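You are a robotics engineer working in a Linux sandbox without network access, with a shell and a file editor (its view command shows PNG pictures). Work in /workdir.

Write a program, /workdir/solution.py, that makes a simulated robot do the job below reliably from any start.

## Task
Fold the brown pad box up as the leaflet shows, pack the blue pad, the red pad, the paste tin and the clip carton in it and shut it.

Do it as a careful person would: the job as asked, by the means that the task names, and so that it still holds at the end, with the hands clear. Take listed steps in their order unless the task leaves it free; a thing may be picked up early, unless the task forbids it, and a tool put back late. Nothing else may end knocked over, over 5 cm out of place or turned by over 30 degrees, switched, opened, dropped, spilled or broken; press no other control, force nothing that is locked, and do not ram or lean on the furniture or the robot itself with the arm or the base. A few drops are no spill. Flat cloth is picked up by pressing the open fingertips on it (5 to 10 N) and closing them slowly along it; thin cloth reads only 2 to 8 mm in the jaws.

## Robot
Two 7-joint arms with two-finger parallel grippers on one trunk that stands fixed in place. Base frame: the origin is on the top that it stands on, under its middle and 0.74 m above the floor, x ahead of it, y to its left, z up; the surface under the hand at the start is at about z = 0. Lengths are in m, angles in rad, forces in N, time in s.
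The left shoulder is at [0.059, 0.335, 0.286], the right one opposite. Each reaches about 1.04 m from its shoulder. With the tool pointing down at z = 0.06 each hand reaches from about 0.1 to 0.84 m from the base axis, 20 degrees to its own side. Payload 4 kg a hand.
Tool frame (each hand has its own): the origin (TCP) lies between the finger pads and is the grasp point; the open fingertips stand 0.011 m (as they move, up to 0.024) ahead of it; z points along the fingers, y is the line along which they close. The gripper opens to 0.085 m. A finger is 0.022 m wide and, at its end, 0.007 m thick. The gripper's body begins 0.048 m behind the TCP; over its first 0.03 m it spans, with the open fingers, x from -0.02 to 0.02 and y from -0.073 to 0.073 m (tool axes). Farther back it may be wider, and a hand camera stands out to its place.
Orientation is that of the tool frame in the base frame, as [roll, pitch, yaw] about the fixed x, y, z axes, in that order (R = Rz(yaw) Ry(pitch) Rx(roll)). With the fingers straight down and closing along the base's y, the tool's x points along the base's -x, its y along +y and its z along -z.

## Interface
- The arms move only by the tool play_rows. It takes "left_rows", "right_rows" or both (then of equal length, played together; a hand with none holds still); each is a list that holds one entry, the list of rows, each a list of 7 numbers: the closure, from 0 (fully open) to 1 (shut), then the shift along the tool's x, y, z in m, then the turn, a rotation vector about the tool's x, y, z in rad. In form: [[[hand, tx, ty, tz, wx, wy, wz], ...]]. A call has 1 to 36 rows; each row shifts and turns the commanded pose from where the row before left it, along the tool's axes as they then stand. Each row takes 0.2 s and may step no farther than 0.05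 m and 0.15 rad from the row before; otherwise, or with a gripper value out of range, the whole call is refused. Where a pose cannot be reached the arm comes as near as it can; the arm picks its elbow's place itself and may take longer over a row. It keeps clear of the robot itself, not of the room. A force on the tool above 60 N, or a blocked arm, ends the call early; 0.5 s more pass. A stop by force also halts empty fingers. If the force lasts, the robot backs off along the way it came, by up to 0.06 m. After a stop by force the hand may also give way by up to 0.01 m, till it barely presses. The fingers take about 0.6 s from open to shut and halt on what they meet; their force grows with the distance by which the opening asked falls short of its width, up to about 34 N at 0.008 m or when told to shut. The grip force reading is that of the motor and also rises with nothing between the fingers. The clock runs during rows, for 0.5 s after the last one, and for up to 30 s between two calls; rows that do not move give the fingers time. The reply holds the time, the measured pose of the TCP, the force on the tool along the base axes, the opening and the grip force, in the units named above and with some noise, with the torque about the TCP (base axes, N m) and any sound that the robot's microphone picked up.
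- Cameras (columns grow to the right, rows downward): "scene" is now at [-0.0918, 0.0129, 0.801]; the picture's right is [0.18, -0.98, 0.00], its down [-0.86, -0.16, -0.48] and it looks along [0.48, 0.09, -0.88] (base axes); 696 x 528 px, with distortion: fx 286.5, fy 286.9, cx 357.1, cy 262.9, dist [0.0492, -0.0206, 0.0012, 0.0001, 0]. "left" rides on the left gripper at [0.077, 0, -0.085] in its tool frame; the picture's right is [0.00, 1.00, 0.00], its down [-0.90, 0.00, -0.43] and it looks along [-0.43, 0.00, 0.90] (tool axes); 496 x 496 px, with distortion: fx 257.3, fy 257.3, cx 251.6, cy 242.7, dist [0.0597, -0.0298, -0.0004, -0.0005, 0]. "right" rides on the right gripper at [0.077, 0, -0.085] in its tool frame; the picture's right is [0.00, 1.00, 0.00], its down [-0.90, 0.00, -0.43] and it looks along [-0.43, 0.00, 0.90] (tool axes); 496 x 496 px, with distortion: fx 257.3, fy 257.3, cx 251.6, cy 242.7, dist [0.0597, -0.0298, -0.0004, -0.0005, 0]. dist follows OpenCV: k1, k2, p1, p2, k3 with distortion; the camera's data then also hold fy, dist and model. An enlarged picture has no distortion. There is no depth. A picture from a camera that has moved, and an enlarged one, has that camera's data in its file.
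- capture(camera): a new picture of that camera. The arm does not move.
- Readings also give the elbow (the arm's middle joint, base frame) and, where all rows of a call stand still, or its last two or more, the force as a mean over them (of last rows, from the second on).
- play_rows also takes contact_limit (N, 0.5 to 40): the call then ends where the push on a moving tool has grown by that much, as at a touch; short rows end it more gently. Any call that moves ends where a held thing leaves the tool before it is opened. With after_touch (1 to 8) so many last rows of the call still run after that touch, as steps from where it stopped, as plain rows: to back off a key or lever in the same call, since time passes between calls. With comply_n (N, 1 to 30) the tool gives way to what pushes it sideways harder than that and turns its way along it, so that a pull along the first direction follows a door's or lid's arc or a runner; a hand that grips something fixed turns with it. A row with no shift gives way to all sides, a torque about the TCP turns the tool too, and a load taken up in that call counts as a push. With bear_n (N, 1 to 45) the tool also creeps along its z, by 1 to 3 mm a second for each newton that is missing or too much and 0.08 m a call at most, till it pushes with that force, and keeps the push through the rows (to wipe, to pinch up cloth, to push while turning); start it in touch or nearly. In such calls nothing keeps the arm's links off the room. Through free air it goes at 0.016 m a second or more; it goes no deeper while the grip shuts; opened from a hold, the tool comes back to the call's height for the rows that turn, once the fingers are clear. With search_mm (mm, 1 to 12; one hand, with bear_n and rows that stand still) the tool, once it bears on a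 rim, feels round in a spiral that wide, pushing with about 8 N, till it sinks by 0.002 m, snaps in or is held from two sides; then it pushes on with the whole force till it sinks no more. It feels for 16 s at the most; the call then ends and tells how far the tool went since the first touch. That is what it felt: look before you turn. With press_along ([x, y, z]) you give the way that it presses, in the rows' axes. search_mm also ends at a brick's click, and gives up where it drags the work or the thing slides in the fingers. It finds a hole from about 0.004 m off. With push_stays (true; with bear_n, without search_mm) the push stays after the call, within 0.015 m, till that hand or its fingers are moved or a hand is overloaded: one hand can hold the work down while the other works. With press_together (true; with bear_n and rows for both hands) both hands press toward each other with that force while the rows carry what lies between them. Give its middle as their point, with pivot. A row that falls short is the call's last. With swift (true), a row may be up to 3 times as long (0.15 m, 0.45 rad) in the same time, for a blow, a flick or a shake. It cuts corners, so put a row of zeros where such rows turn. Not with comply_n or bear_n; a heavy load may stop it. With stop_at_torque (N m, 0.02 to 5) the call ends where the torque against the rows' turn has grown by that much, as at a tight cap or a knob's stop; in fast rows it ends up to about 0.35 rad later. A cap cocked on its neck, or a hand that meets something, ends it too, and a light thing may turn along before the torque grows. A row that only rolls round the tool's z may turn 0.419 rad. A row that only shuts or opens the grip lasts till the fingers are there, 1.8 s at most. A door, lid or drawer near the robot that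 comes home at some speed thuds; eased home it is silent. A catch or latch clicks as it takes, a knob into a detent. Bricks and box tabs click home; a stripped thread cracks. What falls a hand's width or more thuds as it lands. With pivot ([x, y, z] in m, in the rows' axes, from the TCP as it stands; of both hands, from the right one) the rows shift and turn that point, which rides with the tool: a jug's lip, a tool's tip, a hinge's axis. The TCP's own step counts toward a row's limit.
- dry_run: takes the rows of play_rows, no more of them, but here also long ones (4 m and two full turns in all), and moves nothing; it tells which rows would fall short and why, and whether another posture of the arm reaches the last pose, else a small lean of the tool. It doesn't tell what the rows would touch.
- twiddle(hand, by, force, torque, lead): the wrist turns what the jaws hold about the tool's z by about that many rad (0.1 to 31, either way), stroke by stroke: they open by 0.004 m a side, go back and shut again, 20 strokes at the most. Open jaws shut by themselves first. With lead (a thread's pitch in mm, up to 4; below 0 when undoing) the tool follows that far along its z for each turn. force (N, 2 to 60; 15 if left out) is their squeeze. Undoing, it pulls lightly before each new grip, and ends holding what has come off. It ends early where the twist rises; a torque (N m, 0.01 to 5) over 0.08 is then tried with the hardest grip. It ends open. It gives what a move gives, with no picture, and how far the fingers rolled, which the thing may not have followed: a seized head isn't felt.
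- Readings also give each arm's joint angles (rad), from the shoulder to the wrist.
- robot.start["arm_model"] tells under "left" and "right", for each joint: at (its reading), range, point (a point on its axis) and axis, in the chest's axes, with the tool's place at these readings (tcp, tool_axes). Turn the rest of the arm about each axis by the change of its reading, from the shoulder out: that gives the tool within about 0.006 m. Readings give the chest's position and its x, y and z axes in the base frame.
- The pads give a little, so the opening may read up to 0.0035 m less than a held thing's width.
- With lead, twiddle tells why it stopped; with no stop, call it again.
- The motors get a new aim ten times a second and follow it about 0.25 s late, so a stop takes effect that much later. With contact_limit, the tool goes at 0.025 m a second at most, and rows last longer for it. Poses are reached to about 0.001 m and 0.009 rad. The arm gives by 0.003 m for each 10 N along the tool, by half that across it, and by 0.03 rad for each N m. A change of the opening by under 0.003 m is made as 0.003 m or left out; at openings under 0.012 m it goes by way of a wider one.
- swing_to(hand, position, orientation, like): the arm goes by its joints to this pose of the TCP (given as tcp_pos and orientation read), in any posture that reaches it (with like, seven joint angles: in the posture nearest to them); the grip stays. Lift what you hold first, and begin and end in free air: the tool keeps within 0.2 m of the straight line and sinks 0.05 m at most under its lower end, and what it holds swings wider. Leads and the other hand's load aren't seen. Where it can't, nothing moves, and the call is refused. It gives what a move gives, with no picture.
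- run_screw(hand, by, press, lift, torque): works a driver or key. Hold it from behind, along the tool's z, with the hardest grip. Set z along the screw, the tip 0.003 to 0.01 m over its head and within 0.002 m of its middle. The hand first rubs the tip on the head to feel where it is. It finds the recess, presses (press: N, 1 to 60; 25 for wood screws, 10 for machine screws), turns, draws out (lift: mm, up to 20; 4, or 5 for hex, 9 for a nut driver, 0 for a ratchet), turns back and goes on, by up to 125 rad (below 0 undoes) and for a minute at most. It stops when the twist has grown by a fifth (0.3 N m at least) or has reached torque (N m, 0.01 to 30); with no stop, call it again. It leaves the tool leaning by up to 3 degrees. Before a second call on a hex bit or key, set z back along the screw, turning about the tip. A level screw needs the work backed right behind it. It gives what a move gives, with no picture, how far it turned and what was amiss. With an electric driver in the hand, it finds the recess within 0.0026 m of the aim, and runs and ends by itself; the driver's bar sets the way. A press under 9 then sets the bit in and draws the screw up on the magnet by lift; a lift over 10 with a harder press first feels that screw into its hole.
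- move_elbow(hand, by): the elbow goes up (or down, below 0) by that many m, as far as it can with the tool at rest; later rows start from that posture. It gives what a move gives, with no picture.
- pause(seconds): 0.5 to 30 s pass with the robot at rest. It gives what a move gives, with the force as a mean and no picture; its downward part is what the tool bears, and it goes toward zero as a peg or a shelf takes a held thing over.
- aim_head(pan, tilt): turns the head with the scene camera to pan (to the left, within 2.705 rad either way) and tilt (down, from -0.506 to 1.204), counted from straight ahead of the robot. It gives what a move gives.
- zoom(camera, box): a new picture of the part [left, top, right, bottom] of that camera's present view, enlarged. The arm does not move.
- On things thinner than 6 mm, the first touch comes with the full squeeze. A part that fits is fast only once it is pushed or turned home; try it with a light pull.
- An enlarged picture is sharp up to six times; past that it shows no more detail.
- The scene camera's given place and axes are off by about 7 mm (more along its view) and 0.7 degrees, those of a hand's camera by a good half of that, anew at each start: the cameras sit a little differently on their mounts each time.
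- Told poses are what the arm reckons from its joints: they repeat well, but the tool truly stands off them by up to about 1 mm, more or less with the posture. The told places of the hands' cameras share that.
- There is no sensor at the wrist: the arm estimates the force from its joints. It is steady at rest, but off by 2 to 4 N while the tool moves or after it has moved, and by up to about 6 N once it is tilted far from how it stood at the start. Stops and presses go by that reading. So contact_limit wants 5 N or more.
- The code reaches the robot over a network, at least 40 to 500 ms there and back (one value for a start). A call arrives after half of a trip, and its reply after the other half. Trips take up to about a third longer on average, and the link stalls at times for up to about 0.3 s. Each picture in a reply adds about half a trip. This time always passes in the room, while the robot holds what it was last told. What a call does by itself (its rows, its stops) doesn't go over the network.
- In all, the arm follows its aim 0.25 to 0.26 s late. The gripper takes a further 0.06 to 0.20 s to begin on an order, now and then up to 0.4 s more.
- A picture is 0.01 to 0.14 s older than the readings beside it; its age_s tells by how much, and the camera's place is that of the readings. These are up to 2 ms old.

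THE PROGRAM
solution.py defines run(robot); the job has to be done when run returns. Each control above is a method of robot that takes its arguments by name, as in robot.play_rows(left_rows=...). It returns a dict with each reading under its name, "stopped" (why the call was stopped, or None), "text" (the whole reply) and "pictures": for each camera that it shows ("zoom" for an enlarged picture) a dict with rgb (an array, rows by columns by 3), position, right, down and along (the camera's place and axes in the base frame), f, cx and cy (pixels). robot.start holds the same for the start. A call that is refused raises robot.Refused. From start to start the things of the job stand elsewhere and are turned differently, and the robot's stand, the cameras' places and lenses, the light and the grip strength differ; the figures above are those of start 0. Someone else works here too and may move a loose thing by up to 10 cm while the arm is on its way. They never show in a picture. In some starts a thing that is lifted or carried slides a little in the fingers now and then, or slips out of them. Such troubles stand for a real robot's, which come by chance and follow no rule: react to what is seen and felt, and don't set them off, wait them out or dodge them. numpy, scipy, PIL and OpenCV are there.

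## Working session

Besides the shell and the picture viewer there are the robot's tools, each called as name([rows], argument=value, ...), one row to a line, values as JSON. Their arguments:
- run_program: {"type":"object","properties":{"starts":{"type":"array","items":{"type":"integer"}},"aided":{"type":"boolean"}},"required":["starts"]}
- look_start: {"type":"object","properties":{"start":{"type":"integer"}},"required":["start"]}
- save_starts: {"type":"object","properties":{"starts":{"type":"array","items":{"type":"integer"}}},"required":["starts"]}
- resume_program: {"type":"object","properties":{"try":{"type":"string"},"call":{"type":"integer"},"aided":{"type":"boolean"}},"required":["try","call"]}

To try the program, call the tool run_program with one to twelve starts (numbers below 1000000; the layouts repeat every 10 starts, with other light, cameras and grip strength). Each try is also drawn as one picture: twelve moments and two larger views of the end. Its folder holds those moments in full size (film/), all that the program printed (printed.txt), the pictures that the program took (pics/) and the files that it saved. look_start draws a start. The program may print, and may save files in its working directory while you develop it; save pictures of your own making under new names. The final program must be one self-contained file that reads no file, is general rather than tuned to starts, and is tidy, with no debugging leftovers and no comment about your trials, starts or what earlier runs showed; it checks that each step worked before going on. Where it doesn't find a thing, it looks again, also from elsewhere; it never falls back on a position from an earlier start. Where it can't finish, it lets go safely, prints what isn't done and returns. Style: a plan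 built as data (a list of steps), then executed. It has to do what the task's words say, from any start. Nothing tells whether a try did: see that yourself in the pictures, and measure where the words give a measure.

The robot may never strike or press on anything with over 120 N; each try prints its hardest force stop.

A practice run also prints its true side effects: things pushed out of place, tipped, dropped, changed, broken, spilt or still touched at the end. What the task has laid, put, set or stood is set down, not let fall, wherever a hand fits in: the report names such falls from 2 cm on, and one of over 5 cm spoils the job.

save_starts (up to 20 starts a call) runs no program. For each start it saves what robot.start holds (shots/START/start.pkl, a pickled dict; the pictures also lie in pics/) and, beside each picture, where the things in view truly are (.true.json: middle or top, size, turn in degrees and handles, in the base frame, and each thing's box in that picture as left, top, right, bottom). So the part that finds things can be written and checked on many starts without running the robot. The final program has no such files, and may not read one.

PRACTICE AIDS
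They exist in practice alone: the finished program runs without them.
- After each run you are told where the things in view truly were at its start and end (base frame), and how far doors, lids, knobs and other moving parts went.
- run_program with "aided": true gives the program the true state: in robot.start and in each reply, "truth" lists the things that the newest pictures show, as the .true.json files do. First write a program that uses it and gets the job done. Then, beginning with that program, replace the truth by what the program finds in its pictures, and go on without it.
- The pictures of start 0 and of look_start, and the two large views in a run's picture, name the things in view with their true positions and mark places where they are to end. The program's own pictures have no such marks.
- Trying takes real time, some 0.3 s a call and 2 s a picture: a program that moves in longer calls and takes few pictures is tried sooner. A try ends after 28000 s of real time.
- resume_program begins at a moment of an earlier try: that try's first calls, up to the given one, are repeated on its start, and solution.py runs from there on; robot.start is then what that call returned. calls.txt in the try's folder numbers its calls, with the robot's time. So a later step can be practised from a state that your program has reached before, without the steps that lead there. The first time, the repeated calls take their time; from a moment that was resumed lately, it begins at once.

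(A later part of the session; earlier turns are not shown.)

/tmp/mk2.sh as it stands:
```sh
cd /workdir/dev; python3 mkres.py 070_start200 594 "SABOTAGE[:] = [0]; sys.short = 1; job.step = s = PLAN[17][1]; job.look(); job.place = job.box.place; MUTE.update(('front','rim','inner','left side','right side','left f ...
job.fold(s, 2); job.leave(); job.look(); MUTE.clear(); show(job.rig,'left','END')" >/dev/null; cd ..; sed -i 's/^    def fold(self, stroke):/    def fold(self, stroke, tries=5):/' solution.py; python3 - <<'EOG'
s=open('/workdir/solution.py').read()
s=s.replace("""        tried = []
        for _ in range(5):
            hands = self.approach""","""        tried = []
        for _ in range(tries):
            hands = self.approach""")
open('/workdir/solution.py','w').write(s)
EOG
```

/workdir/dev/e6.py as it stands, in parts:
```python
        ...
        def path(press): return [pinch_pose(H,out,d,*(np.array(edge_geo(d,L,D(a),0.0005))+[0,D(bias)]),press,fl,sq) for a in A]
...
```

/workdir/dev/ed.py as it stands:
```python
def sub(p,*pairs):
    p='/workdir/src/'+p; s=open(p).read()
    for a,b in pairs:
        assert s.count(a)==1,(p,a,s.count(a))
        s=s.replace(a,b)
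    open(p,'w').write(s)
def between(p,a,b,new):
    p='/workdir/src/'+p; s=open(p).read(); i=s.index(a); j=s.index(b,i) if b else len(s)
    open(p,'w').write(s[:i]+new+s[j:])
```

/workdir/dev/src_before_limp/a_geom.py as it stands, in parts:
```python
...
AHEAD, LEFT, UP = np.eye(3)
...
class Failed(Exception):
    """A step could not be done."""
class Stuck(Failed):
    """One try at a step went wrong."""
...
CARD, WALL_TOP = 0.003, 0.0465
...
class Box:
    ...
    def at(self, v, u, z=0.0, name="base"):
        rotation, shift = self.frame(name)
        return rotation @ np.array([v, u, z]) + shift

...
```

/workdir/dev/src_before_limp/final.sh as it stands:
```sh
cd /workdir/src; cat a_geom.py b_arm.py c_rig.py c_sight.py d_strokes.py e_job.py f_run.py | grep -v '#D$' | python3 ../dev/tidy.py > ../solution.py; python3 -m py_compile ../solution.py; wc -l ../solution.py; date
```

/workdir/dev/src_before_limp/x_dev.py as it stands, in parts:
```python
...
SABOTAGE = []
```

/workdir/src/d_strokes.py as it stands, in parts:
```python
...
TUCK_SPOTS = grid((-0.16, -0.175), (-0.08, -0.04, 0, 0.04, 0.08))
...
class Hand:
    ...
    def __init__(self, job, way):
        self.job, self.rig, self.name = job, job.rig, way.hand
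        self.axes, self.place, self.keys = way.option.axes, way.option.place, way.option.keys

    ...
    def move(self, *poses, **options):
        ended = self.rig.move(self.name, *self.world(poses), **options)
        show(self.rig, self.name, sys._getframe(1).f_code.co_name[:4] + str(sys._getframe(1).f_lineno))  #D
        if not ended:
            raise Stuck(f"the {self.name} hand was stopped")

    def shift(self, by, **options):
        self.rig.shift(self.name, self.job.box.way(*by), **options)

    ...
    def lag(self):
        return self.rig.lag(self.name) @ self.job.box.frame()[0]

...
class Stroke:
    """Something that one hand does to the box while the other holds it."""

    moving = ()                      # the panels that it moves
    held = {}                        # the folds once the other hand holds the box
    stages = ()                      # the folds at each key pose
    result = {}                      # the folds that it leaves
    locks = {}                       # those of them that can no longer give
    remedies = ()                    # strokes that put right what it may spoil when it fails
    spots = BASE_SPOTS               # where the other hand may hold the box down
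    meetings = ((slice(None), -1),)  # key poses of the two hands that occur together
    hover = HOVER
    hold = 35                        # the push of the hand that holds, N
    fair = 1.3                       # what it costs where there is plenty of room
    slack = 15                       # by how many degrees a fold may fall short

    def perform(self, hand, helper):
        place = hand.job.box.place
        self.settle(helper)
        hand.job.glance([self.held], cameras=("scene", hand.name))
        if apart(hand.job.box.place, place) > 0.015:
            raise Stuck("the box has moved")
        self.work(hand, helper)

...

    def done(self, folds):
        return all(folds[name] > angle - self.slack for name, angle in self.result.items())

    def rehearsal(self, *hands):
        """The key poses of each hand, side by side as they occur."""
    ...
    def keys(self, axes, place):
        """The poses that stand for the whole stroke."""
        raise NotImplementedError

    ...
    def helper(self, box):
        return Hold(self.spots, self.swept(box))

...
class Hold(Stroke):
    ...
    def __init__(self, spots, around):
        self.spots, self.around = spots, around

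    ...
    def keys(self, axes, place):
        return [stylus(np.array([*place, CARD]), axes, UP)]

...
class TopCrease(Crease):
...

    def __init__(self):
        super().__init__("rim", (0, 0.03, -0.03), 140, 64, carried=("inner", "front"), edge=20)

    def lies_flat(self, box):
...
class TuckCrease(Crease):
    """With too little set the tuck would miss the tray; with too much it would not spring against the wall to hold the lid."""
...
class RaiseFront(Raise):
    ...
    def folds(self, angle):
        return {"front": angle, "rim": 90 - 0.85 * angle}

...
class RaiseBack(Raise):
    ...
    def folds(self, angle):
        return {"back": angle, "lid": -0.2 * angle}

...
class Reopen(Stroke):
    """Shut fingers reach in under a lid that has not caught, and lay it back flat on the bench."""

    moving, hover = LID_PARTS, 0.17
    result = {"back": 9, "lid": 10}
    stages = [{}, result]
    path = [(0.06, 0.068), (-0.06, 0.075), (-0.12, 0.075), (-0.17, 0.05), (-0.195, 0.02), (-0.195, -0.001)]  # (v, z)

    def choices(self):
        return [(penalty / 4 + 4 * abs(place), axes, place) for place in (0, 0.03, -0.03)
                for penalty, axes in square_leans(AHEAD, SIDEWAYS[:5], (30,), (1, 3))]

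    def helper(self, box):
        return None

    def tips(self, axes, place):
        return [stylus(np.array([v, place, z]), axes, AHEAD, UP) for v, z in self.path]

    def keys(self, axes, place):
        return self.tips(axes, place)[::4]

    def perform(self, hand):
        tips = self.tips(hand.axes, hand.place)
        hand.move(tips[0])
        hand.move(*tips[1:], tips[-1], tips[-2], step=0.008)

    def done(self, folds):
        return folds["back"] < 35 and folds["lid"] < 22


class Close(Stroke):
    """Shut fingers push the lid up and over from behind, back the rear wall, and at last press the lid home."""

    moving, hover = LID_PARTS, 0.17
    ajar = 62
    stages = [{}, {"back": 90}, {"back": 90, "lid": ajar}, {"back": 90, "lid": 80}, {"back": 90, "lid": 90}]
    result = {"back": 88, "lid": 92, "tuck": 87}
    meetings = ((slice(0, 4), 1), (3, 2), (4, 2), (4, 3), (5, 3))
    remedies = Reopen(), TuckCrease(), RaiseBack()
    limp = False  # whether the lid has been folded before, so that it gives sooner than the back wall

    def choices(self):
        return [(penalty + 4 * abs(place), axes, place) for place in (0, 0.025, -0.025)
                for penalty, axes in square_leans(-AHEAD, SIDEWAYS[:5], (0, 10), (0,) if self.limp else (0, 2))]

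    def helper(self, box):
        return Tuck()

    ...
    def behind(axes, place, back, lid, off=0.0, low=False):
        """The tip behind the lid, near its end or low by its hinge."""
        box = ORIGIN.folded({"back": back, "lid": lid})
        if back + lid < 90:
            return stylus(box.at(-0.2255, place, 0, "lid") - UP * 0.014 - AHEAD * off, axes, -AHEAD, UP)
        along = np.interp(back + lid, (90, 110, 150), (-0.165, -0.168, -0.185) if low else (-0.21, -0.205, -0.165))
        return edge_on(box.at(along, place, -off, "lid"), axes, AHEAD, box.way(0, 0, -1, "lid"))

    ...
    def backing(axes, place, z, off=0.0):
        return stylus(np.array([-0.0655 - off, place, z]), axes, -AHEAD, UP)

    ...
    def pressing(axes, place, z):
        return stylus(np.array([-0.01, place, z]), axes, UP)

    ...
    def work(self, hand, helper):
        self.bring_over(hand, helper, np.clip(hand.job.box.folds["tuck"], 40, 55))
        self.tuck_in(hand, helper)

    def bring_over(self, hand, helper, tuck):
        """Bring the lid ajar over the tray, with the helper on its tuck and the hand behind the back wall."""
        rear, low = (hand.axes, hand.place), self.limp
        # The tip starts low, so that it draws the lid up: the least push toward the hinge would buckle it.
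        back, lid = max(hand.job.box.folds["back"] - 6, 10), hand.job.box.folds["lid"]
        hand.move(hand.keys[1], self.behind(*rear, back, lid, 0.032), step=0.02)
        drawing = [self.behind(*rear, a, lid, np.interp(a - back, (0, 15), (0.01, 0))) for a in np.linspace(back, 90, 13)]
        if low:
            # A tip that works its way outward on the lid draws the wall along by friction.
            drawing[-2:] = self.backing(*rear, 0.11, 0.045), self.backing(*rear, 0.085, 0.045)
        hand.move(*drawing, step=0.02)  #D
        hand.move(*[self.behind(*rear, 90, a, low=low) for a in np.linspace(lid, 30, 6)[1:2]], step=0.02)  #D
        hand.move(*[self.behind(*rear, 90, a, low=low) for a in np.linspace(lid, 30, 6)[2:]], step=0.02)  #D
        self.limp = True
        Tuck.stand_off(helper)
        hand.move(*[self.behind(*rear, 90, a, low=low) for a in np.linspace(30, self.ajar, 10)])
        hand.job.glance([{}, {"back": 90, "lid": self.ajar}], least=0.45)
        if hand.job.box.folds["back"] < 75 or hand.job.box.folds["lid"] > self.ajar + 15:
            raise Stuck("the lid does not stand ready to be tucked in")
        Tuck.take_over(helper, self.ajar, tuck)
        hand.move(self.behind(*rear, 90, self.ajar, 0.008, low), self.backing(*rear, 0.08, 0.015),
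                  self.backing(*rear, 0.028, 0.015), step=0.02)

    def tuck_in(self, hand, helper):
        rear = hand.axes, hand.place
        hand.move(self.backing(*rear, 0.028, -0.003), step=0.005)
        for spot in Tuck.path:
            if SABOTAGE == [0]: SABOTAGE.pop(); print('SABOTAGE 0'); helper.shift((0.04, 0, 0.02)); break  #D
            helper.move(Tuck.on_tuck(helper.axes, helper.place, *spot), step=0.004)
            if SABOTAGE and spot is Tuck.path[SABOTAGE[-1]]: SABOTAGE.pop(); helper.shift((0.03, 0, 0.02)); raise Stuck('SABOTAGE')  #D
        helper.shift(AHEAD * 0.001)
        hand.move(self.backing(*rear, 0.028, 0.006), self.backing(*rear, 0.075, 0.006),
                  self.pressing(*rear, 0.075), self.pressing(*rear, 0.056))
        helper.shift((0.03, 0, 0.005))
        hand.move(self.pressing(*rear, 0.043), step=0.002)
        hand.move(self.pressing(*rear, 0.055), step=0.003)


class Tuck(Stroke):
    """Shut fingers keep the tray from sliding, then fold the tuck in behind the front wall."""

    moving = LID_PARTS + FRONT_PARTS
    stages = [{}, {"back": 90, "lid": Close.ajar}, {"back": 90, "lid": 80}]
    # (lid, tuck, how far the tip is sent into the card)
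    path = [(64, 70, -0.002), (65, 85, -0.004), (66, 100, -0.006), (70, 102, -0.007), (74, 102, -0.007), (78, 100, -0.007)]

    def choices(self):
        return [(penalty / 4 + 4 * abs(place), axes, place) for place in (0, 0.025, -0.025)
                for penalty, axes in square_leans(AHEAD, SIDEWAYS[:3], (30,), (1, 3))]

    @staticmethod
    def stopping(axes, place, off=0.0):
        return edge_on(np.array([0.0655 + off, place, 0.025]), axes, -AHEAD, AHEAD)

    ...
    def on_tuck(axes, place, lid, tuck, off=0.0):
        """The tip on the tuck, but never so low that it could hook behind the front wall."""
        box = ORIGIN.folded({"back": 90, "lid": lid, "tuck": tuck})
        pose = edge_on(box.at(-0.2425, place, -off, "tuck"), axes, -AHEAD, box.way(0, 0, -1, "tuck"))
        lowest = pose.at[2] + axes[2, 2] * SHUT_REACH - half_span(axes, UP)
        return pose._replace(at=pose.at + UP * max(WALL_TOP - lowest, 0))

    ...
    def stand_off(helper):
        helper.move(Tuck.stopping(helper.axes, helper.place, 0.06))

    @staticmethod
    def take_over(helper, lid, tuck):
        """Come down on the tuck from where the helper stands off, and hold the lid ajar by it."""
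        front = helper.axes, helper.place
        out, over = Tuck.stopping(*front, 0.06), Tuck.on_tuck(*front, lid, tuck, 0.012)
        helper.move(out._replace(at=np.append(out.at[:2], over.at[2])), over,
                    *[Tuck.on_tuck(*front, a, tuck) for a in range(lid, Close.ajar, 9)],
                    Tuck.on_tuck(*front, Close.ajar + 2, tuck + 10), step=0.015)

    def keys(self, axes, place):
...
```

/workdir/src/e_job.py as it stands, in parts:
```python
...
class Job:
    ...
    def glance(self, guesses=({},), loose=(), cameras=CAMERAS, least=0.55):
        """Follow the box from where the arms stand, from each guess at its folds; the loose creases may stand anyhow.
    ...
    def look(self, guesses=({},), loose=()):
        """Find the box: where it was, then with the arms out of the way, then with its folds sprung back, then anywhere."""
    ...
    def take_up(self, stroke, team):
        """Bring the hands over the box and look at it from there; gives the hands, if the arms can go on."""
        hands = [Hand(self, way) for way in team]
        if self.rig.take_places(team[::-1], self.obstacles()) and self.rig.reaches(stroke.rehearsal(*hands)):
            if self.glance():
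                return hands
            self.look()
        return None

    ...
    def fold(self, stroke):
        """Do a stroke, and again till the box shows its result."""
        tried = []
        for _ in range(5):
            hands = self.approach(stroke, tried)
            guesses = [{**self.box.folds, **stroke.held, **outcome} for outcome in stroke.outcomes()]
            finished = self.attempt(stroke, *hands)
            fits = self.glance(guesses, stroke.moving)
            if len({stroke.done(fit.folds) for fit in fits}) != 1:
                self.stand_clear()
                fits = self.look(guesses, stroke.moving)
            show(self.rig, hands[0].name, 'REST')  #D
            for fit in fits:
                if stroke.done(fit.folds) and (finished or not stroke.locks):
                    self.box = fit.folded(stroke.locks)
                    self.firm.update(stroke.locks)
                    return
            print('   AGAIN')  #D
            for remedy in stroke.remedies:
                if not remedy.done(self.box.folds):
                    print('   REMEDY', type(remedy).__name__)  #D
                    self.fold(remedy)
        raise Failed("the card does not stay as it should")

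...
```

```bash
cd /workdir/dev; cat > /tmp/e2.py <<'EOF'
from ed import *
between('d_strokes.py',"    def bring_over(self, hand, helper, tuck):","class Tuck(Stroke):",
'''    def bring_over(self, hand, helper, tuck):
        """Bring the lid ajar over the tray, with the helper on its tuck."""
        rear, low = (hand.axes, hand.place), self.limp
        # The tip starts low, so that it draws the lid up: the least push toward the hinge would buckle it.
        back, lid = max(hand.job.box.folds["back"] - 6, 10), hand.job.box.folds["lid"]
        hand.move(hand.keys[1], self.behind(*rear, back, lid, 0.032), step=0.02)
        drawing = [self.behind(*rear, a, lid, np.interp(a - back, (0, 15), (0.01, 0))) for a in np.linspace(back, 90, 13)]
        if low:
            # A tip that works its way outward on the lid draws the wall along by friction.
            drawing[-2:] = self.backing(*rear, 0.11, 0.045), self.backing(*rear, 0.085, 0.045)
        hand.move(*drawing, *[self.behind(*rear, 90, a, low=low) for a in np.linspace(lid, 30, 6)[1:]], step=0.02)
        self.limp = True
        Tuck.stand_off(helper)
        hand.move(*[self.behind(*rear, 90, a, low=low) for a in np.linspace(30, self.ajar, 10)])
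        hand.job.glance([{}, {"back": 90, "lid": self.ajar}], least=0.45)
        if hand.job.box.folds["back"] < 75 or hand.job.box.folds["lid"] > self.ajar + 15:
            raise Stuck("the lid does not stand ready to be tucked in")
        Tuck.take_over(helper, tuck)
        hand.move(self.behind(*rear, 90, self.ajar, 0.008, low))

    def tuck_in(self, hand, helper, path):
        """Fold the tuck in against the hand's backing and press the lid; tells whether it went all the way down."""
        rear = hand.axes, hand.place
        hand.move(self.backing(*rear, 0.08, 0.015), self.backing(*rear, 0.028, 0.015), step=0.02)
        hand.move(self.backing(*rear, 0.028, -0.003), step=0.005)
        if SABOTAGE[-1:] == [0]: SABOTAGE.pop(); print('SABOTAGE 0'); helper.shift((0.04, 0, 0.02)); path = []  #D
        if SABOTAGE[-1:] == [7]: SABOTAGE.pop(); print('SABOTAGE 7'); path = [(64, 70, 0), (66, 84, 0), (70, 86, 0), (73, 86, 0)]  #D
        if SABOTAGE[-1:] == [3]: SABOTAGE.pop(); print('SABOTAGE 3'); Tuck.fold(helper, path[:4]); helper.shift((0.03, 0, 0.02)); raise Stuck('SABOTAGE')  #D
        Tuck.fold(helper, path)
        hand.move(self.backing(*rear, 0.028, 0.006), self.backing(*rear, 0.075, 0.006),
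                  self.pressing(*rear, 0.075), self.pressing(*rear, 0.056))
        helper.shift((0.03, 0, 0.02))
        hand.move(self.pressing(*rear, 0.043), step=0.002)
        down = hand.lag()[2] < 0.011
        hand.move(self.pressing(*rear, 0.055), self.pressing(*rear, 0.075), step=0.003)
        return down


''')
sub('d_strokes.py',
("""        self.tuck_in(hand, helper)
""","""        if not any(self.tuck_in(hand, helper, path) for path in (Tuck.path, Tuck.again, Tuck.again)):
            raise Stuck("the tuck stands on the front wall")
"""),
("""    path = [(64, 70, -0.002), (65, 85, -0.004), (66, 100, -0.006), (70, 102, -0.007), (74, 102, -0.007), (78, 100, -0.007)]
""","""    path = [(64, 70, 0.002), (65, 85, 0.003), (66, 100, 0.004), (70, 102, 0.004), (74, 102, 0.004), (79, 101, 0.004)]
    again = [(74, 90, -0.01), (74, 100, 0.004), (76, 102, 0.005), (81, 101, 0.005)]
"""),
("""box.at(-0.2425, place, -off, "tuck")""","""box.at(-0.24, place, -off, "tuck")"""),
("""max(WALL_TOP - lowest, 0)""","""max(WALL_TOP - 0.002 - lowest, 0)"""),
("""    def take_over(helper, lid, tuck):""","""    def take_over(helper, tuck):"""),
("""Tuck.on_tuck(*front, lid, tuck, 0.012)
        helper.move(out._replace(at=np.append(out.at[:2], over.at[2])), over,
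                    *[Tuck.on_tuck(*front, a, tuck) for a in range(lid, Close.ajar, 9)],
                    Tuck.on_tuck(*front, Close.ajar + 2, tuck + 10), step=0.015)
""","""Tuck.on_tuck(*front, Close.ajar, tuck, 0.012)
        helper.move(out._replace(at=np.append(out.at[:2], over.at[2])), over,
                    Tuck.on_tuck(*front, Close.ajar + 2, tuck + 10), step=0.015)

    @staticmethod
    def fold(helper, path):
        \"\"\"Fold the tuck in and draw the lid down by it; the tip is sent farther by as much as the arm gives.\"\"\"
        for lid, tuck, depth in path:
            pose = Tuck.on_tuck(helper.axes, helper.place, lid, tuck, -depth)
            helper.move(pose._replace(at=pose.at - AHEAD * np.clip(helper.lag()[0], 0, 0.009)), step=0.004)
        helper.shift(AHEAD * 0.001)
"""),
("""    def perform(self, hand):
        tips = self.tips(hand.axes, hand.place)
""","""    def perform(self, hand):
        if hand.job.box.at(-0.259, 0, 0, "tuck")[2] < 0.06 and hand.job.box.folds["back"] > 60:
            raise Failed("the lid is wedged")
        tips = self.tips(hand.axes, hand.place)
"""),
("""        \"\"\"The tip behind the lid, near its end or low by its hinge.\"\"\"""","""        \"\"\"The tip behind the lid, near its end or low on it.\"\"\""""),
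)
EOF
PYTHONPATH=. python3 /tmp/e2.py; sed -i 's/SABOTAGE\[:\] = \[0\]/SABOTAGE[:] = [7, 0]/' /tmp/mk2.sh; sh /tmp/mk2.sh; python3 lint.py
```

```text
once: ['true_board', 'snap', 'proj', 'go_on', 'run', '__getattr__', 'prepare']
unused local run_ 2753 {'rig'}
undefined top a_
undefined top b_
undefined top name
undefined top panel
undefined top a
undefined top b
undefined top r
undefined top other
attrs never read: {'short', 'doing'}
1827 133 if SABOTAGE[-1:] == [7]: SABOTAGE.pop(); print('SABOTAGE 7')
1828 157 if SABOTAGE[-1:] == [3]: SABOTAGE.pop(); print('SABOTAGE 3')
2165 1575 MODEL={'left': {'at': [0.08046, 0.43145, -0.59795, 1.61705, 
2170 152 NAMES.update({a_ + ' side': b_ + ' side', a_ + ' front ear':
2184 247 if l and not l.startswith(('t:', 'left_', 'right_', 'chest',
2194 132 if d > 0.15: print('   swing off like by %.2f' % d, np.array
2207 182 return {k: Thing(np.array([*TRUTH[k]['centre'][:2], TRUTH[k]
2208 264 SHORT = {'front': 'F', 'rim': 'R', 'inner': 'I', 'back': 'B'
2213 181 print('  %-7s' % what, fs(b) if TRUTH or what in ('REST', 'E
2214 162 'w%.0f' % (rig.measured(hand).opening * 1e3), '| %.3f %.3f %
2220 242 print('   SEE %.2f' % c, 'err', e, 'moved %.3f' % apart(best
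2224 285 print('   THING', name[:4], 'r%.2f' % radius, ['%.2f' % a fo
2238 211 keep('snap_%03d_%s' % (rig.robot.calls, tag), dict(pics=pics
2245 177 return dict(things={k: t and (t.at.tolist(), float(t.heading
2246 154 places=[p.tolist() for p in job.places.values()], bench=job.
2251 202 keep('snap_%04d_%s' % (rig.robot.calls, tag), dict(pics=pics
2252 208 mounts=copy.deepcopy(job.eyes.mounts), casts=dict(job.eyes.c
2260 160 job.things = {k: Thing(np.array(a), h) for k, (a, h) in st['
2554 138 print('places', total.min(), count, len(places), '%.0fs' % (
2656 162 print('  ', *['%s z%s x%s %s c%.1f' % (w.hand, w.option.axes
2754 2339 job = resumed(robot, 'eJztnWlsFGUcxne33ZaCVqlQKSgUI9qY0AiYoO
2755 229 SABOTAGE[:] = [7, 0]; sys.short = 1; job.step = s = PLAN[17]
```

resume_program(try="069_start200", call=630, aided=true)

```text
start 200: the program ran to its end; ended at 1153 s after 102 calls; force stops 0; side effects: none; picture: runs/086_start200/film.png
truly, at the start (base frame, m): brown pad box middle [0.308, -0.007, 0.002], turned 77.0 degrees; blue pad middle [0.428, 0.268, 0.021], turned 95.0 degrees; brown pad box inside top [0.307, -0.006, 0.003], turned 77.0 degrees; red pad middle [0.351, 0.264, 0.021], turned 90.0 degrees; paste tin middle [0.272, 0.261, 0.023], turned 101.0 degrees; clip carton middle [0.197, 0.257, 0.023], turned 97.0 degrees; brown pad box front wall middle [0.392, -0.026, 0.002], turned to -0.0 degrees (shut 90.0, open 0.0); brown pad box wall top middle [0.416, -0.032, 0.002], turned to -0.0 degrees (shut 90.0, open 0.0); brown pad box inner wall middle [0.44, -0.038, 0.002], turned to -0.0 degrees (shut 90.0, open 0.0); brown pad box right front ear middle [0.426, 0.11, 0.002], turned to -0.0 degrees (shut 90.0, open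 0.0); brown pad box right side middle [0.341, 0.13, 0.002], turned to 0.0 degrees (shut 90.0, open 0.0); brown pad box back wall middle [0.225, 0.013, 0.002], turned to -0.0 degrees (shut 90.0, open 0.0); brown pad box left front ear middle [0.362, -0.164, 0.002], turned to -0.0 degrees (shut 90.0, open 0.0); brown pad box left side middle [0.276, -0.143, 0.002], turned to 0.0 degrees (shut 90.0, open 0.0); brown pad box right back ear middle [0.258, 0.15, 0.002], turned to 0.0 degrees (shut 90.0, open 0.0); brown pad box left back ear middle [0.193, -0.124, 0.002], turned to 0.0 degrees (shut 90.0, open 0.0)
truly, at the end (base frame, m): brown pad box middle [0.39, -0.167, 0.002], turned 45.0 degrees; blue pad middle [0.332, -0.182, 0.012], turned 45.0 degrees; brown pad box inside top [0.389, -0.166, 0.003], turned 45.0 degrees; red pad middle [0.402, -0.108, 0.012], turned 45.0 degrees; paste tin middle [0.445, -0.146, 0.014], turned 101.0 degrees; clip carton middle [0.383, -0.206, 0.014], turned 45.0 degrees; brown pad box lid flap middle [0.322, -0.098, 0.168], turned to -28.8 degrees (shut 90.0, open 0.0); brown pad box lid middle [0.326, -0.103, 0.094], turned to 40.7 degrees (shut 90.0, open 0.0); brown pad box left lid wing middle [0.258, -0.194, 0.096], turned to 96.2 degrees (shut 90.0, open 0.0); brown pad box back wall middle [0.335, -0.112, 0.018], turned to 50.5 degrees (shut 90.0, open 0.0); brown pad box left back ear middle [0.278, -0.19, 0.023], turned to 85.6 degrees (shut 90.0, open 0.0); brown pad box right lid wing middle [0.418, -0.035, 0.096], turned to 96.6 degrees (shut 90.0, open 0.0); brown pad box left side middle [0.305, -0.251, 0.023], turned to 88.6 degrees (shut 90.0, open 0.0); brown pad box wall top middle [0.433, -0.21, 0.045],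 turned to 80.9 degrees (shut 90.0, open 0.0); brown pad box right back ear middle [0.413, -0.056, 0.023], turned to 85.9 degrees (shut 90.0, open 0.0); brown pad box inner wall middle [0.43, -0.208, 0.025], turned to 98.0 degrees (shut 90.0, open 0.0)
truly, parts that move: brown pad box front wall turns from 90 (shut) to 0 (open) degrees: -0 at the start, -0 to 89.4 on the way, 89.4 at the end; brown pad box wall top turns from 90 (shut) to 0 (open) degrees: -0 at the start, -0 to 80.9 on the way, 80.9 at the end; brown pad box inner wall turns from 90 (shut) to 0 (open) degrees: -0 at the start, -0 to 98.1 on the way, 98 at the end; brown pad box right front ear turns from 90 (shut) to 0 (open) degrees: -0 at the start, -0 to 89.5 on the way, 89.5 at the end; brown pad box right side turns from 90 (shut) to 0 (open) degrees: 0 at the start, 0 to 89.2 on the way, 89 at the end; brown pad box back wall turns from 90 (shut) to 0 (open) degrees: -0 at the start, -0 to 90.6 on the way, 50.5 at the end; brown pad box left front ear turns from 90 (shut) to 0 (open) degrees: -0 at the start, -0 to 89.6 on the way, 89.5 at the end; brown pad box left side turns from 90 (shut) to 0 (open) degrees: 0 at the start, 0 to 88.6 on the way, 88.6 at the end
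 999s
  brin1814 B91 L58 T31 lbe83 rbe90 | lag [1 0 2] F [0 2 5] w0 | 0.374 -0.150 -45 #612 1001s
   SEE 0.64 err [2.  1.1 0.4] moved 0.004 #615
  take1873 B89 L67 T38 lbe90 rbe90 | lag [0 0 1] F [1 0 2] w0 | 0.374 -0.150 -45 #616 1007s
  brin1819 B89 L67 T38 lbe90 rbe90 | lag [0 0 0] F [1 1 0] w0 | 0.374 -0.150 -45 #617 1008s
  tuck1824 B89 L67 T38 lbe90 rbe90 | lag [1 0 0] F [-1  2  0] w0 | 0.374 -0.150 -45 #618 1010s
  tuck1825 B91 L66 T38 lbe90 rbe90 | lag [-1 -1  0] F [-4  0  2] w0 | 0.376 -0.152 -45 #619 1012s
SABOTAGE 0
SABOTAGE 7
  fold1881 B77 L38 T32 lbe88 rbe88 | lag [0 0 0] F [0 0 0] w0 | 0.382 -0.159 -45 #621 1016s
  fold1881 B77 L38 T32 lbe88 rbe88 | lag [-1  0  1] F [0 0 1] w0 | 0.382 -0.159 -45 #622 1017s
  fold1881 B77 L38 T32 lbe88 rbe88 | lag [-1  0  0] F [0 0 1] w0 | 0.382 -0.159 -45 #623 1018s
  fold1881 B77 L38 T32 lbe88 rbe88 | lag [-1  0  0] F [0 0 1] w0 | 0.382 -0.159 -45 #624 1019s
  tuck1830 B91 L61 T-67 lbe91 rbe91 | lag [-1 -1  7] F [-8  1 13] w0 | 0.390 -0.167 -45 #626 1022s
  tuck1833 B91 L75 T-47 lbe90 rbe90 | lag [ 3 -1  9] F [-3  2 14] w0 | 0.390 -0.167 -45 #628 1025s
  tuck1835 B87 L58 T-31 lbe90 rbe89 | lag [ 0 -1  0] F [-1  1  0] w0 | 0.390 -0.167 -45 #629 1028s
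   SEE 0.72 err [1.5 2.1 0.3] moved 0.023 | [76, 57, -30, 95, 96] 284 | [79, 54, -38, 75, 95] 268 #634
  REST    B78 L55 T-31 lbe90 rbe88 | lag [ 0 -1  0] F [0 2 1] w0 | 0.390 -0.167 -45 #634 1030s
   AGAIN
   REMEDY Reopen
  costs ['0.7', '0.8', '0.9']
   right z[-0.5   0.   -0.87] x[-0. -1.  0.] -0.03 c0.7
   SEE 0.53 err [0.4 0.3 0.3] moved 0.003 #641
   SEE 0.52 err [0.4 0.2 0.2] moved 0.002 #644
   SEE 0.52 err [-8.2 -2.6  2.5] moved 0.019 #649
   SEE 0.55 err [-9.6 -2.2  1. ] moved 0.015 | [79, 109, 83, 111, 15, 93] 91 #654
   SEE 0.56 err [-12.   -2.7 179.7] moved 0.013 | [84, 108, 69, 94, 82, 72] 113 #674
  costs ['1.9', '2.0', '2.0']
   left z[-0.5  -0.22 -0.84] x[ 0.   1.  -0.3] 0.03 c1.9
   SEE 0.49 err [ -13.5   -2.2 -177.2] moved 0.012 #681
   SEE 0.49 err [ -13.3   -2.  -178.1] moved 0.009 #684
   SEE 0.58 err [ -12.4   -3.2 -179.6] moved 0.003 #688
  costs ['2.0', '2.0', '2.0']
   left z[-0.5  -0.22 -0.84] x[-0.  -1.   0.3] 0.03 c2.0
   SEE 0.58 err [ -13.9   -2.5 -179.2] moved 0.003 #696
Traceback (most recent call last):
  File "solution.py", line 2624, in attempt
    step.perform(hand, *others)
    ~~~~~~~~~~~~^^^^^^^^^^^^^^^
  File "solution.py", line 1733, in perform
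    raise Failed("the lid is wedged")
<run_path>.Failed: the lid is wedged
```

```bash
cd /workdir/dev; cat > /tmp/e2.py <<'EOF'
from ed import *
sub('d_strokes.py',
("        if SABOTAGE[-1:] == [7]:","        elif SABOTAGE[-1:] == [7]:"),
("        if SABOTAGE[-1:] == [3]:","        elif SABOTAGE[-1:] == [3]:"),
("""    held = {}                        # the folds once""","""    starts = ({},)                   # guesses at the folds that it finds
    held = {}                        # the folds once"""),
("""    result = {"back": 9, "lid": 10}
""","""    starts = {}, {"back": 52, "lid": 44}, {"back": 30, "lid": 25}  # such a lid sinks back by and by
    result = {"back": 9, "lid": 10}
"""),
)
sub('e_job.py',
("""            if self.glance():
                return hands
            self.look()
""","""            if self.glance(stroke.starts):
                return hands
            self.look(stroke.starts)
"""))
EOF
PYTHONPATH=. python3 /tmp/e2.py; sh /tmp/mk2.sh; grep -n "^def track" -A22 ../src/c_sight.py
```

```text
266:def track(box, views, firm):
267-    """The box where the pictures show it, at its last place or some way off."""
268-    fits = [align(box, views, firm)]
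269-    if clearness(fits[0], views) < 0.74:
270-        overhead = [view for view in views if view.camera == "scene"] or views
271-        trials = search(box, overhead, box.place, 0.13, box.place[2] + rad(np.arange(-45, 46, 3)))
272-        fits += [align(trial, views, firm) for trial in trials[:3]]
273-    return max(fits, key=lambda fit: evidence(fit, views))
274-
275-
276-def discover(box, views, firm):
277-    """The box at the likeliest place on the whole bench."""
278-    fits = [(align(trial, [view], firm), view) for view in views
279-            for trial in search(box, [view], np.zeros(3), 0.55, rad(np.arange(0, 360, 3)))[:4]]
280-    return max(fits, key=lambda pair: evidence(pair[0], pair[1:]))[0]
281-
282-
283-def reconcile(box, views):
284-    """The box, with the cameras' mounts set so that the places agree where each picture alone shows it."""
285-    mounts, marks = {view.camera: view.mount for view in views}, []
286-    for view in views:
287-        if view.shows(box.points()).mean() > 0.25:
288-            fit = track(box, [view], ())
```

resume_program(try="069_start200", call=630, aided=true)

```text
start 200: the program ran to its end; ended at 1267 s after 151 calls; force stops 0; side effects: none; picture: runs/087_start200/film.png
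truly, at the start (base frame, m): brown pad box middle [0.308, -0.007, 0.002], turned 77.0 degrees; blue pad middle [0.428, 0.268, 0.021], turned 95.0 degrees; brown pad box inside top [0.307, -0.006, 0.003], turned 77.0 degrees; red pad middle [0.351, 0.264, 0.021], turned 90.0 degrees; paste tin middle [0.272, 0.261, 0.023], turned 101.0 degrees; clip carton middle [0.197, 0.257, 0.023], turned 97.0 degrees; brown pad box front wall middle [0.392, -0.026, 0.002], turned to -0.0 degrees (shut 90.0, open 0.0); brown pad box wall top middle [0.416, -0.032, 0.002], turned to -0.0 degrees (shut 90.0, open 0.0); brown pad box inner wall middle [0.44, -0.038, 0.002], turned to -0.0 degrees (shut 90.0, open 0.0); brown pad box right front ear middle [0.426, 0.11, 0.002], turned to -0.0 degrees (shut 90.0, open 0.0); brown pad box right side middle [0.341, 0.13, 0.002], turned to 0.0 degrees (shut 90.0, open 0.0); brown pad box back wall middle [0.225, 0.013, 0.002], turned to -0.0 degrees (shut 90.0, open 0.0); brown pad box left front ear middle [0.362, -0.164, 0.002], turned to -0.0 degrees (shut 90.0, open 0.0); brown pad box left side middle [0.276, -0.143, 0.002], turned to 0.0 degrees (shut 90.0, open 0.0); brown pad box right back ear middle [0.258, 0.15, 0.002], turned to 0.0 degrees (shut 90.0, open 0.0); brown pad box left back ear middle [0.193, -0.124, 0.002], turned to 0.0 degrees (shut 90.0, open 0.0)
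truly, at the end (base frame, m): brown pad box middle [0.387, -0.164, 0.002], turned 45.0 degrees; blue pad middle [0.329, -0.179, 0.012], turned 45.0 degrees; brown pad box inside top [0.385, -0.162, 0.003], turned 45.0 degrees; red pad middle [0.399, -0.102, 0.012], turned 42.0 degrees; paste tin middle [0.443, -0.144, 0.014], turned 101.0 degrees; clip carton middle [0.381, -0.203, 0.014], turned 45.0 degrees; brown pad box left lid wing middle [0.2, -0.134, 0.058], turned to 96.3 degrees (shut 90.0, open 0.0); brown pad box back wall middle [0.327, -0.103, 0.008], turned to 16.9 degrees (shut 90.0, open 0.0); brown pad box wall top middle [0.429, -0.207, 0.045], turned to 81.0 degrees (shut 90.0, open 0.0); brown pad box right back ear middle [0.41, -0.051, 0.023], turned to 82.7 degrees (shut 90.0, open 0.0); brown pad box lid middle [0.277, -0.052, 0.043], turned to 12.2 degrees (shut 90.0, open 0.0); brown pad box left back ear middle [0.273, -0.184, 0.023], turned to 81.1 degrees (shut 90.0, open 0.0); brown pad box inner wall middle [0.427, -0.204, 0.025], turned to 97.9 degrees (shut 90.0, open 0.0); brown pad box lid flap middle [0.238, -0.012, 0.088], turned to 46.9 degrees (shut 90.0, open 0.0); brown pad box front wall middle [0.432, -0.209, 0.023], turned to 89.4 degrees (shut 90.0, open 0.0); brown pad box right side middle [0.472, -0.08, 0.023], turned to 88.9 degrees (shut 90.0, open 0.0)
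truly, parts that move: brown pad box front wall turns from 90 (shut) to 0 (open) degrees: -0 at the start, -0 to 89.4 on the way, 89.4 at the end; brown pad box wall top turns from 90 (shut) to 0 (open) degrees: -0 at the start, -0 to 81 on the way, 81 at the end; brown pad box inner wall turns from 90 (shut) to 0 (open) degrees: -0 at the start, -0 to 98.1 on the way, 97.9 at the end; brown pad box right front ear turns from 90 (shut) to 0 (open) degrees: -0 at the start, -0 to 89.5 on the way, 89.5 at the end; brown pad box right side turns from 90 (shut) to 0 (open) degrees: 0 at the start, 0 to 89.2 on the way, 88.9 at the end; brown pad box back wall turns from 90 (shut) to 0 (open) degrees: -0 at the start, -0.1 to 90.6 on the way, 16.9 at the end; brown pad box left front ear turns from 90 (shut) to 0 (open) degrees: -0 at the start, -0 to 89.6 on the way, 89.5 at the end; brown pad box left side turns from 90 (shut) to 0 (open) degrees: 0 at the start, 0 to 88.7 on the way, 88.5 at the end
.  0.] 0 c0.6
  perf1737 B51 L47 T28 lbe86 rbe88 | lag [ 0  0 -1] F [ 0  1 -1] w0 | 0.383 -0.160 -46 #687 1167s
  perf1738 B2 L9 T28 lbe83 rbe81 | lag [ 0  0 -1] F [0 0 0] w0 | 0.383 -0.160 -46 #689 1177s
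   SEE 0.73 err [0.6 2.4 0.2] moved 0.003 | [10, 13, 25, 104, 98] 316 #693
  REST    B9 L13 T28 lbe83 rbe81 | lag [ 0  0 -1] F [ 0  1 -1] w0 | 0.383 -0.160 -46 #693 1178s
   REMEDY TuckCrease
  costs ['0.9', '0.9', '1.0']
   left z[ 0.    0.26 -0.97] x[-1.  0.  0.] 0 c0.2 right z[-0.26  0.   -0.97] x[ 1.   0.  -0.3] (-0.16, 0) c0.3
   SEE 0.71 err [-1.6  1.8  0.3] moved 0.002 #701
  sett1352 L2 T28 lbe83 rbe81 | lag [0 0 0] F [-1 -1  1] w0 | 0.383 -0.160 -46 #702 1203s
   SEE 0.75 err [-1.6  1.5 -0. ] moved 0.001 #706
  foll1463 T28 lbe83 rbe81 | lag [0 0 0] F [0 2 1] w0 | 0.383 -0.160 -46 #707 1207s
   slid 0.0000 raw 0.0000   beyond 0.0
  foll1463 T94 lbe83 rbe81 | lag [-3  0  1] F [-8  1  3] w0 | 0.383 -0.160 -46 #708 1211s
  foll1463 T47 lbe83 rbe81 | lag [1 0 0] F [-1  2  0] w0 | 0.383 -0.160 -46 #709 1212s
   SEE 0.53 err [-2.2  1.   0.4] moved 0.002 | [25] 33 | [98] 58 | [98] 54 #714
   SEE 0.65 err [-0.1  2.4  0.1] moved 0.002 | [89] 299 | [92] 288 #720
  REST    B7 L10 T47 lbe83 rbe81 | lag [0 0 0] F [ 1  2 -1] w0 | 0.383 -0.160 -46 #720 1225s
   REMEDY RaiseBack
  costs ['1.4', '1.5', '1.5']
   right z[ 0.42 -0.13 -0.9 ] x[0.9 0.1 0.4] -1 c0.7 left z[-0.   -0.26 -0.97] x[ 1. -0.  0.] (-0.04, 0) c0.4
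  sett1352 B7 L10 T47 lbe83 rbe81 | lag [ 0 -1  4] F [-2  2  8] w0 | 0.383 -0.160 -45 #730 1249s
   SEE 0.46 err [-7.4 -1.1 -0.3] moved 0.008 #735
  work1598 B2 L4 T47 lbe83 rbe81 | lag [0 0 0] F [-1 -1  1] w46 | 0.385 -0.162 -46 #736 1255s
  work1599 B2 L4 T47 lbe83 rbe81 | lag [ 0  0 -1] F [-1 -2  1] w3 | 0.385 -0.162 -46 #737 1257s
  work1600 B65 L4 T47 lbe87 rbe87 | lag [-2 -1  0] F [-3 -4 -1] w3 | 0.386 -0.163 -46 #738 1260s
  work1601 B37 L8 T47 lbe84 rbe83 | lag [ 1  0 -1] F [ 1 -3 -4] w3 | 0.386 -0.163 -46 #739 1262s
   SEE 0.72 err [-1.9  0.5  0.4] moved 0.005 | [27, 0, 44, 107, 101] 296 | [27, 0, 46, 105, 104] 303 #745
  REST    B17 L12 T47 lbe83 rbe81 | lag [0 0 0] F [ 0 -1  0] w41 | 0.387 -0.164 -46 #745 1266s
Traceback (most recent call last):
  File "solution.py", line 2758, in run_
    job.fold(s, 2); job.leave(); job.look(); MUTE.clear(); show(job.rig,'left','END')
    ~~~~~~~~^^^^^^
  File "solution.py", line 2689, in fold
    raise Failed("the card does not stay as it should")
<run_path>.Failed: the card does not stay as it should
```

```bash
cd /workdir; grep -v "THING\|refused\|room\|packed" runs/087_start200/printed.txt | cut -c1-150 | sed -n '1,56p'
```

```text
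   SEE 0.74 err [0.7 1.9 0.1] moved 0.029 #598
  costs ['1.2', '1.3', '1.4']
   left z[ 0.17  0.25 -0.95] x[-1.   0.  -0.2] 0 c0.6 right z[-0.5   0.   -0.87] x[-0. -1.  0.] 0 c0.7
  sett1796 B23 T31 lbe83 rbe81 | lag [1 0 0] F [ 3  1 -1] w0 | 0.374 -0.150 -45 #606 990s
  brin1808 B23 T31 lbe83 rbe81 | lag [0 0 0] F [0 2 1] w0 | 0.374 -0.150 -45 #609 994s
  brin1813 B91 L28 T31 lbe83 rbe81 | lag [ 0 -1  0] F [-1  1  3] w0 | 0.374 -0.150 -45 #610 998s
  stan1868 B91 L27 T31 lbe83 rbe90 | lag [1 0 0] F [ 0  0 -1] w0 | 0.374 -0.150 -45 #611 999s
  brin1816 B91 L58 T31 lbe83 rbe90 | lag [0 0 2] F [1 2 4] w0 | 0.374 -0.150 -45 #612 1002s
   SEE 0.63 err [2.1 1.2 0.4] moved 0.004 #615
  take1875 B89 L67 T38 lbe89 rbe89 | lag [0 0 0] F [1 1 2] w0 | 0.373 -0.150 -45 #616 1008s
  brin1821 B89 L67 T38 lbe89 rbe89 | lag [0 0 0] F [2 2 0] w0 | 0.373 -0.150 -45 #617 1009s
  tuck1826 B89 L67 T38 lbe89 rbe89 | lag [ 0  0 -1] F [0 2 0] w0 | 0.373 -0.150 -45 #618 1011s
  tuck1827 B91 L66 T38 lbe90 rbe90 | lag [-2 -1  0] F [-4  2  3] w0 | 0.375 -0.151 -45 #619 1012s
SABOTAGE 0
  tuck1832 B90 L73 T32 lbe90 rbe90 | lag [ 0 -1  1] F [1 2 4] w0 | 0.383 -0.159 -45 #622 1016s
  tuck1835 B90 L86 T31 lbe90 rbe90 | lag [ 1 -1  4] F [0 2 7] w0 | 0.383 -0.159 -45 #624 1019s
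  tuck1837 B84 L65 T30 lbe89 rbe89 | lag [-1 -1  0] F [0 1 1] w0 | 0.383 -0.159 -45 #625 1022s
   SEE 0.62 err [ 1.2 -0.2  0.3] moved 0.012 | [88, 45, 56, 100, 96] 157 | [83, 51, 50, 96, 98] 163 | [89, 43, 61, 100, 97] 164 | [88, 44, 56, 108, 97
  REST    B77 L62 T30 lbe88 rbe88 | lag [ 0 -1  0] F [ 0  2 -1] w0 | 0.383 -0.159 -45 #629 1023s
   AGAIN
   REMEDY Reopen
  costs ['0.6', '0.7', '0.7']
   right z[-0.5   0.   -0.87] x[-0. -1.  0.] 0 c0.6
  perf1737 B51 L45 T30 lbe86 rbe88 | lag [0 0 0] F [ 1 -1  0] w0 | 0.383 -0.159 -45 #637 1056s
  perf1738 B2 L9 T30 lbe83 rbe81 | lag [ 0  0 -1] F [0 0 0] w0 | 0.383 -0.159 -45 #639 1067s
   SEE 0.69 err [-2.2  1.8  0.2] moved 0.003 | [13, 10, 52, 105, 100] 254 | [13, 11, 49, 105, 101] 243 #643
  REST    B9 L13 T30 lbe83 rbe81 | lag [ 0  0 -1] F [0 0 0] w0 | 0.383 -0.159 -45 #643 1069s
  costs ['1.6', '1.6', '1.7']
   left z[ 0.17  0.25 -0.95] x[-1.   0.  -0.2] 0 c0.6 right z[-0.5   0.22 -0.84] x[-0.  -1.  -0.3] 0 c1.0
  sett1796 B9 L13 T30 lbe83 rbe81 | lag [1 0 0] F [ 3  0 -1] w0 | 0.383 -0.159 -45 #651 1090s
  brin1808 B9 L13 T30 lbe83 rbe81 | lag [ 0  1 -1] F [0 1 1] w0 | 0.382 -0.158 -45 #654 1094s
  brin1813 B74 L53 T31 lbe83 rbe88 | lag [0 1 0] F [-2  2  0] w0 | 0.382 -0.158 -45 #655 1099s
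  stan1868 B74 L53 T31 lbe83 rbe88 | lag [ 0  0 -1] F [ 0 -1 -1] w0 | 0.382 -0.158 -45 #656 1100s
  brin1816 B91 L60 T31 lbe83 rbe90 | lag [0 1 0] F [0 2 3] w0 | 0.382 -0.158 -45 #657 1103s
   SEE 0.69 err [2.1 1.4 0.6] moved 0.004 #660
  take1875 B86 L70 T36 lbe83 rbe89 | lag [0 0 1] F [1 0 1] w0 | 0.382 -0.158 -45 #661 1109s
  brin1821 B86 L70 T36 lbe83 rbe89 | lag [0 0 0] F [0 1 0] w0 | 0.382 -0.158 -45 #662 1110s
  tuck1826 B86 L70 T36 lbe89 rbe89 | lag [0 0 0] F [0 1 1] w0 | 0.382 -0.158 -45 #663 1112s
  tuck1827 B91 L66 T36 lbe90 rbe90 | lag [-2  0  0] F [-3  1  2] w0 | 0.383 -0.160 -45 #664 1114s
SABOTAGE 7
  fold1883 B91 L70 T36 lbe90 rbe90 | lag [1 0 1] F [1 0 1] w0 | 0.383 -0.160 -45 #665 1115s
  fold1883 B91 L74 T36 lbe90 rbe90 | lag [1 0 0] F [1 0 1] w0 | 0.383 -0.160 -45 #666 1116s
  fold1883 B91 L78 T36 lbe90 rbe90 | lag [1 0 1] F [2 0 1] w0 | 0.383 -0.160 -45 #667 1117s
  fold1883 B91 L81 T35 lbe90 rbe90 | lag [0 0 0] F [1 0 1] w0 | 0.383 -0.160 -45 #668 1118s
  tuck1832 B90 L80 T34 lbe90 rbe90 | lag [-1 -1 -1] F [0 1 1] w0 | 0.383 -0.160 -45 #670 1121s
  tuck1835 B90 L86 T28 lbe90 rbe90 | lag [0 0 4] F [1 1 9] w0 | 0.383 -0.160 -45 #672 1124s
  tuck1837 B85 L68 T28 lbe90 rbe89 | lag [-1 -1  0] F [0 2 0] w0 | 0.383 -0.160 -45 #673 1127s
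   SEE 0.70 err [1.  0.4 0.3] moved 0.003 | [79, 55, 83, 106, 96] 251 | [79, 61, 42, 94, 99] 252 | [79, 59, 50, 98, 97] 267 #678
  REST    B79 L64 T28 lbe90 rbe88 | lag [-1  0  0] F [0 2 1] w0 | 0.383 -0.160 -45 #678 1129s
   AGAIN
   REMEDY Reopen
  costs ['0.6', '0.7', '0.8']
   right z[-0.5   0.   -0.87] x[-0. -1.  0.] 0 c0.6
  perf1737 B51 L47 T28 lbe86 rbe88 | lag [ 0  0 -1] F [ 0  1 -1] w0 | 0.383 -0.160 -46 #687 1167s
  perf1738 B2 L9 T28 lbe83 rbe81 | lag [ 0  0 -1] F [0 0 0] w0 | 0.383 -0.160 -46 #689 1177s
   SEE 0.73 err [0.6 2.4 0.2] moved 0.003 | [10, 13, 25, 104, 98] 316 #693
```

```bash
cd /workdir/dev; cat > /tmp/e2.py <<'EOF'
from ed import *
sub('d_strokes.py',
("""    def __init__(self):
        super().__init__("tuck", (0, 0.04, -0.04, 0.075, -0.075), 108, 46, TUCK_SPOTS, edge=21)
""","""    def __init__(self, **released):
        super().__init__("tuck", (0, 0.04, -0.04, 0.075, -0.075), 108, 46, TUCK_SPOTS, edge=21)
        self.released = released

    def outcomes(self):
        \"\"\"A lid that has been up before rises a little when it is let go.\"\"\"
        return [{**outcome, **self.released} for outcome in super().outcomes()]
"""),
("""
    def done(self, folds):
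        return folds["back"] + folds["lid"] > 14
""",""),
("""    remedies = Reopen(), TuckCrease(), RaiseBack()
""","""    remedies = Reopen(), TuckCrease(back=7, lid=10)
"""),
("""# strokes that put right what it may spoil when it fails""","""# strokes that prepare another try, if the first of them is called for"""),
)
sub('e_job.py',
("""            for remedy in stroke.remedies:
                if not remedy.done(self.box.folds):
                    print('   REMEDY', type(remedy).__name__)  #D
""","""            if stroke.remedies and not stroke.remedies[0].done(self.box.folds):
                for remedy in stroke.remedies:
                    print('   REMEDY', type(remedy).__name__)  #D
"""))
EOF
PYTHONPATH=. python3 /tmp/e2.py; sh /tmp/mk2.sh
```

```text
(no output)
```

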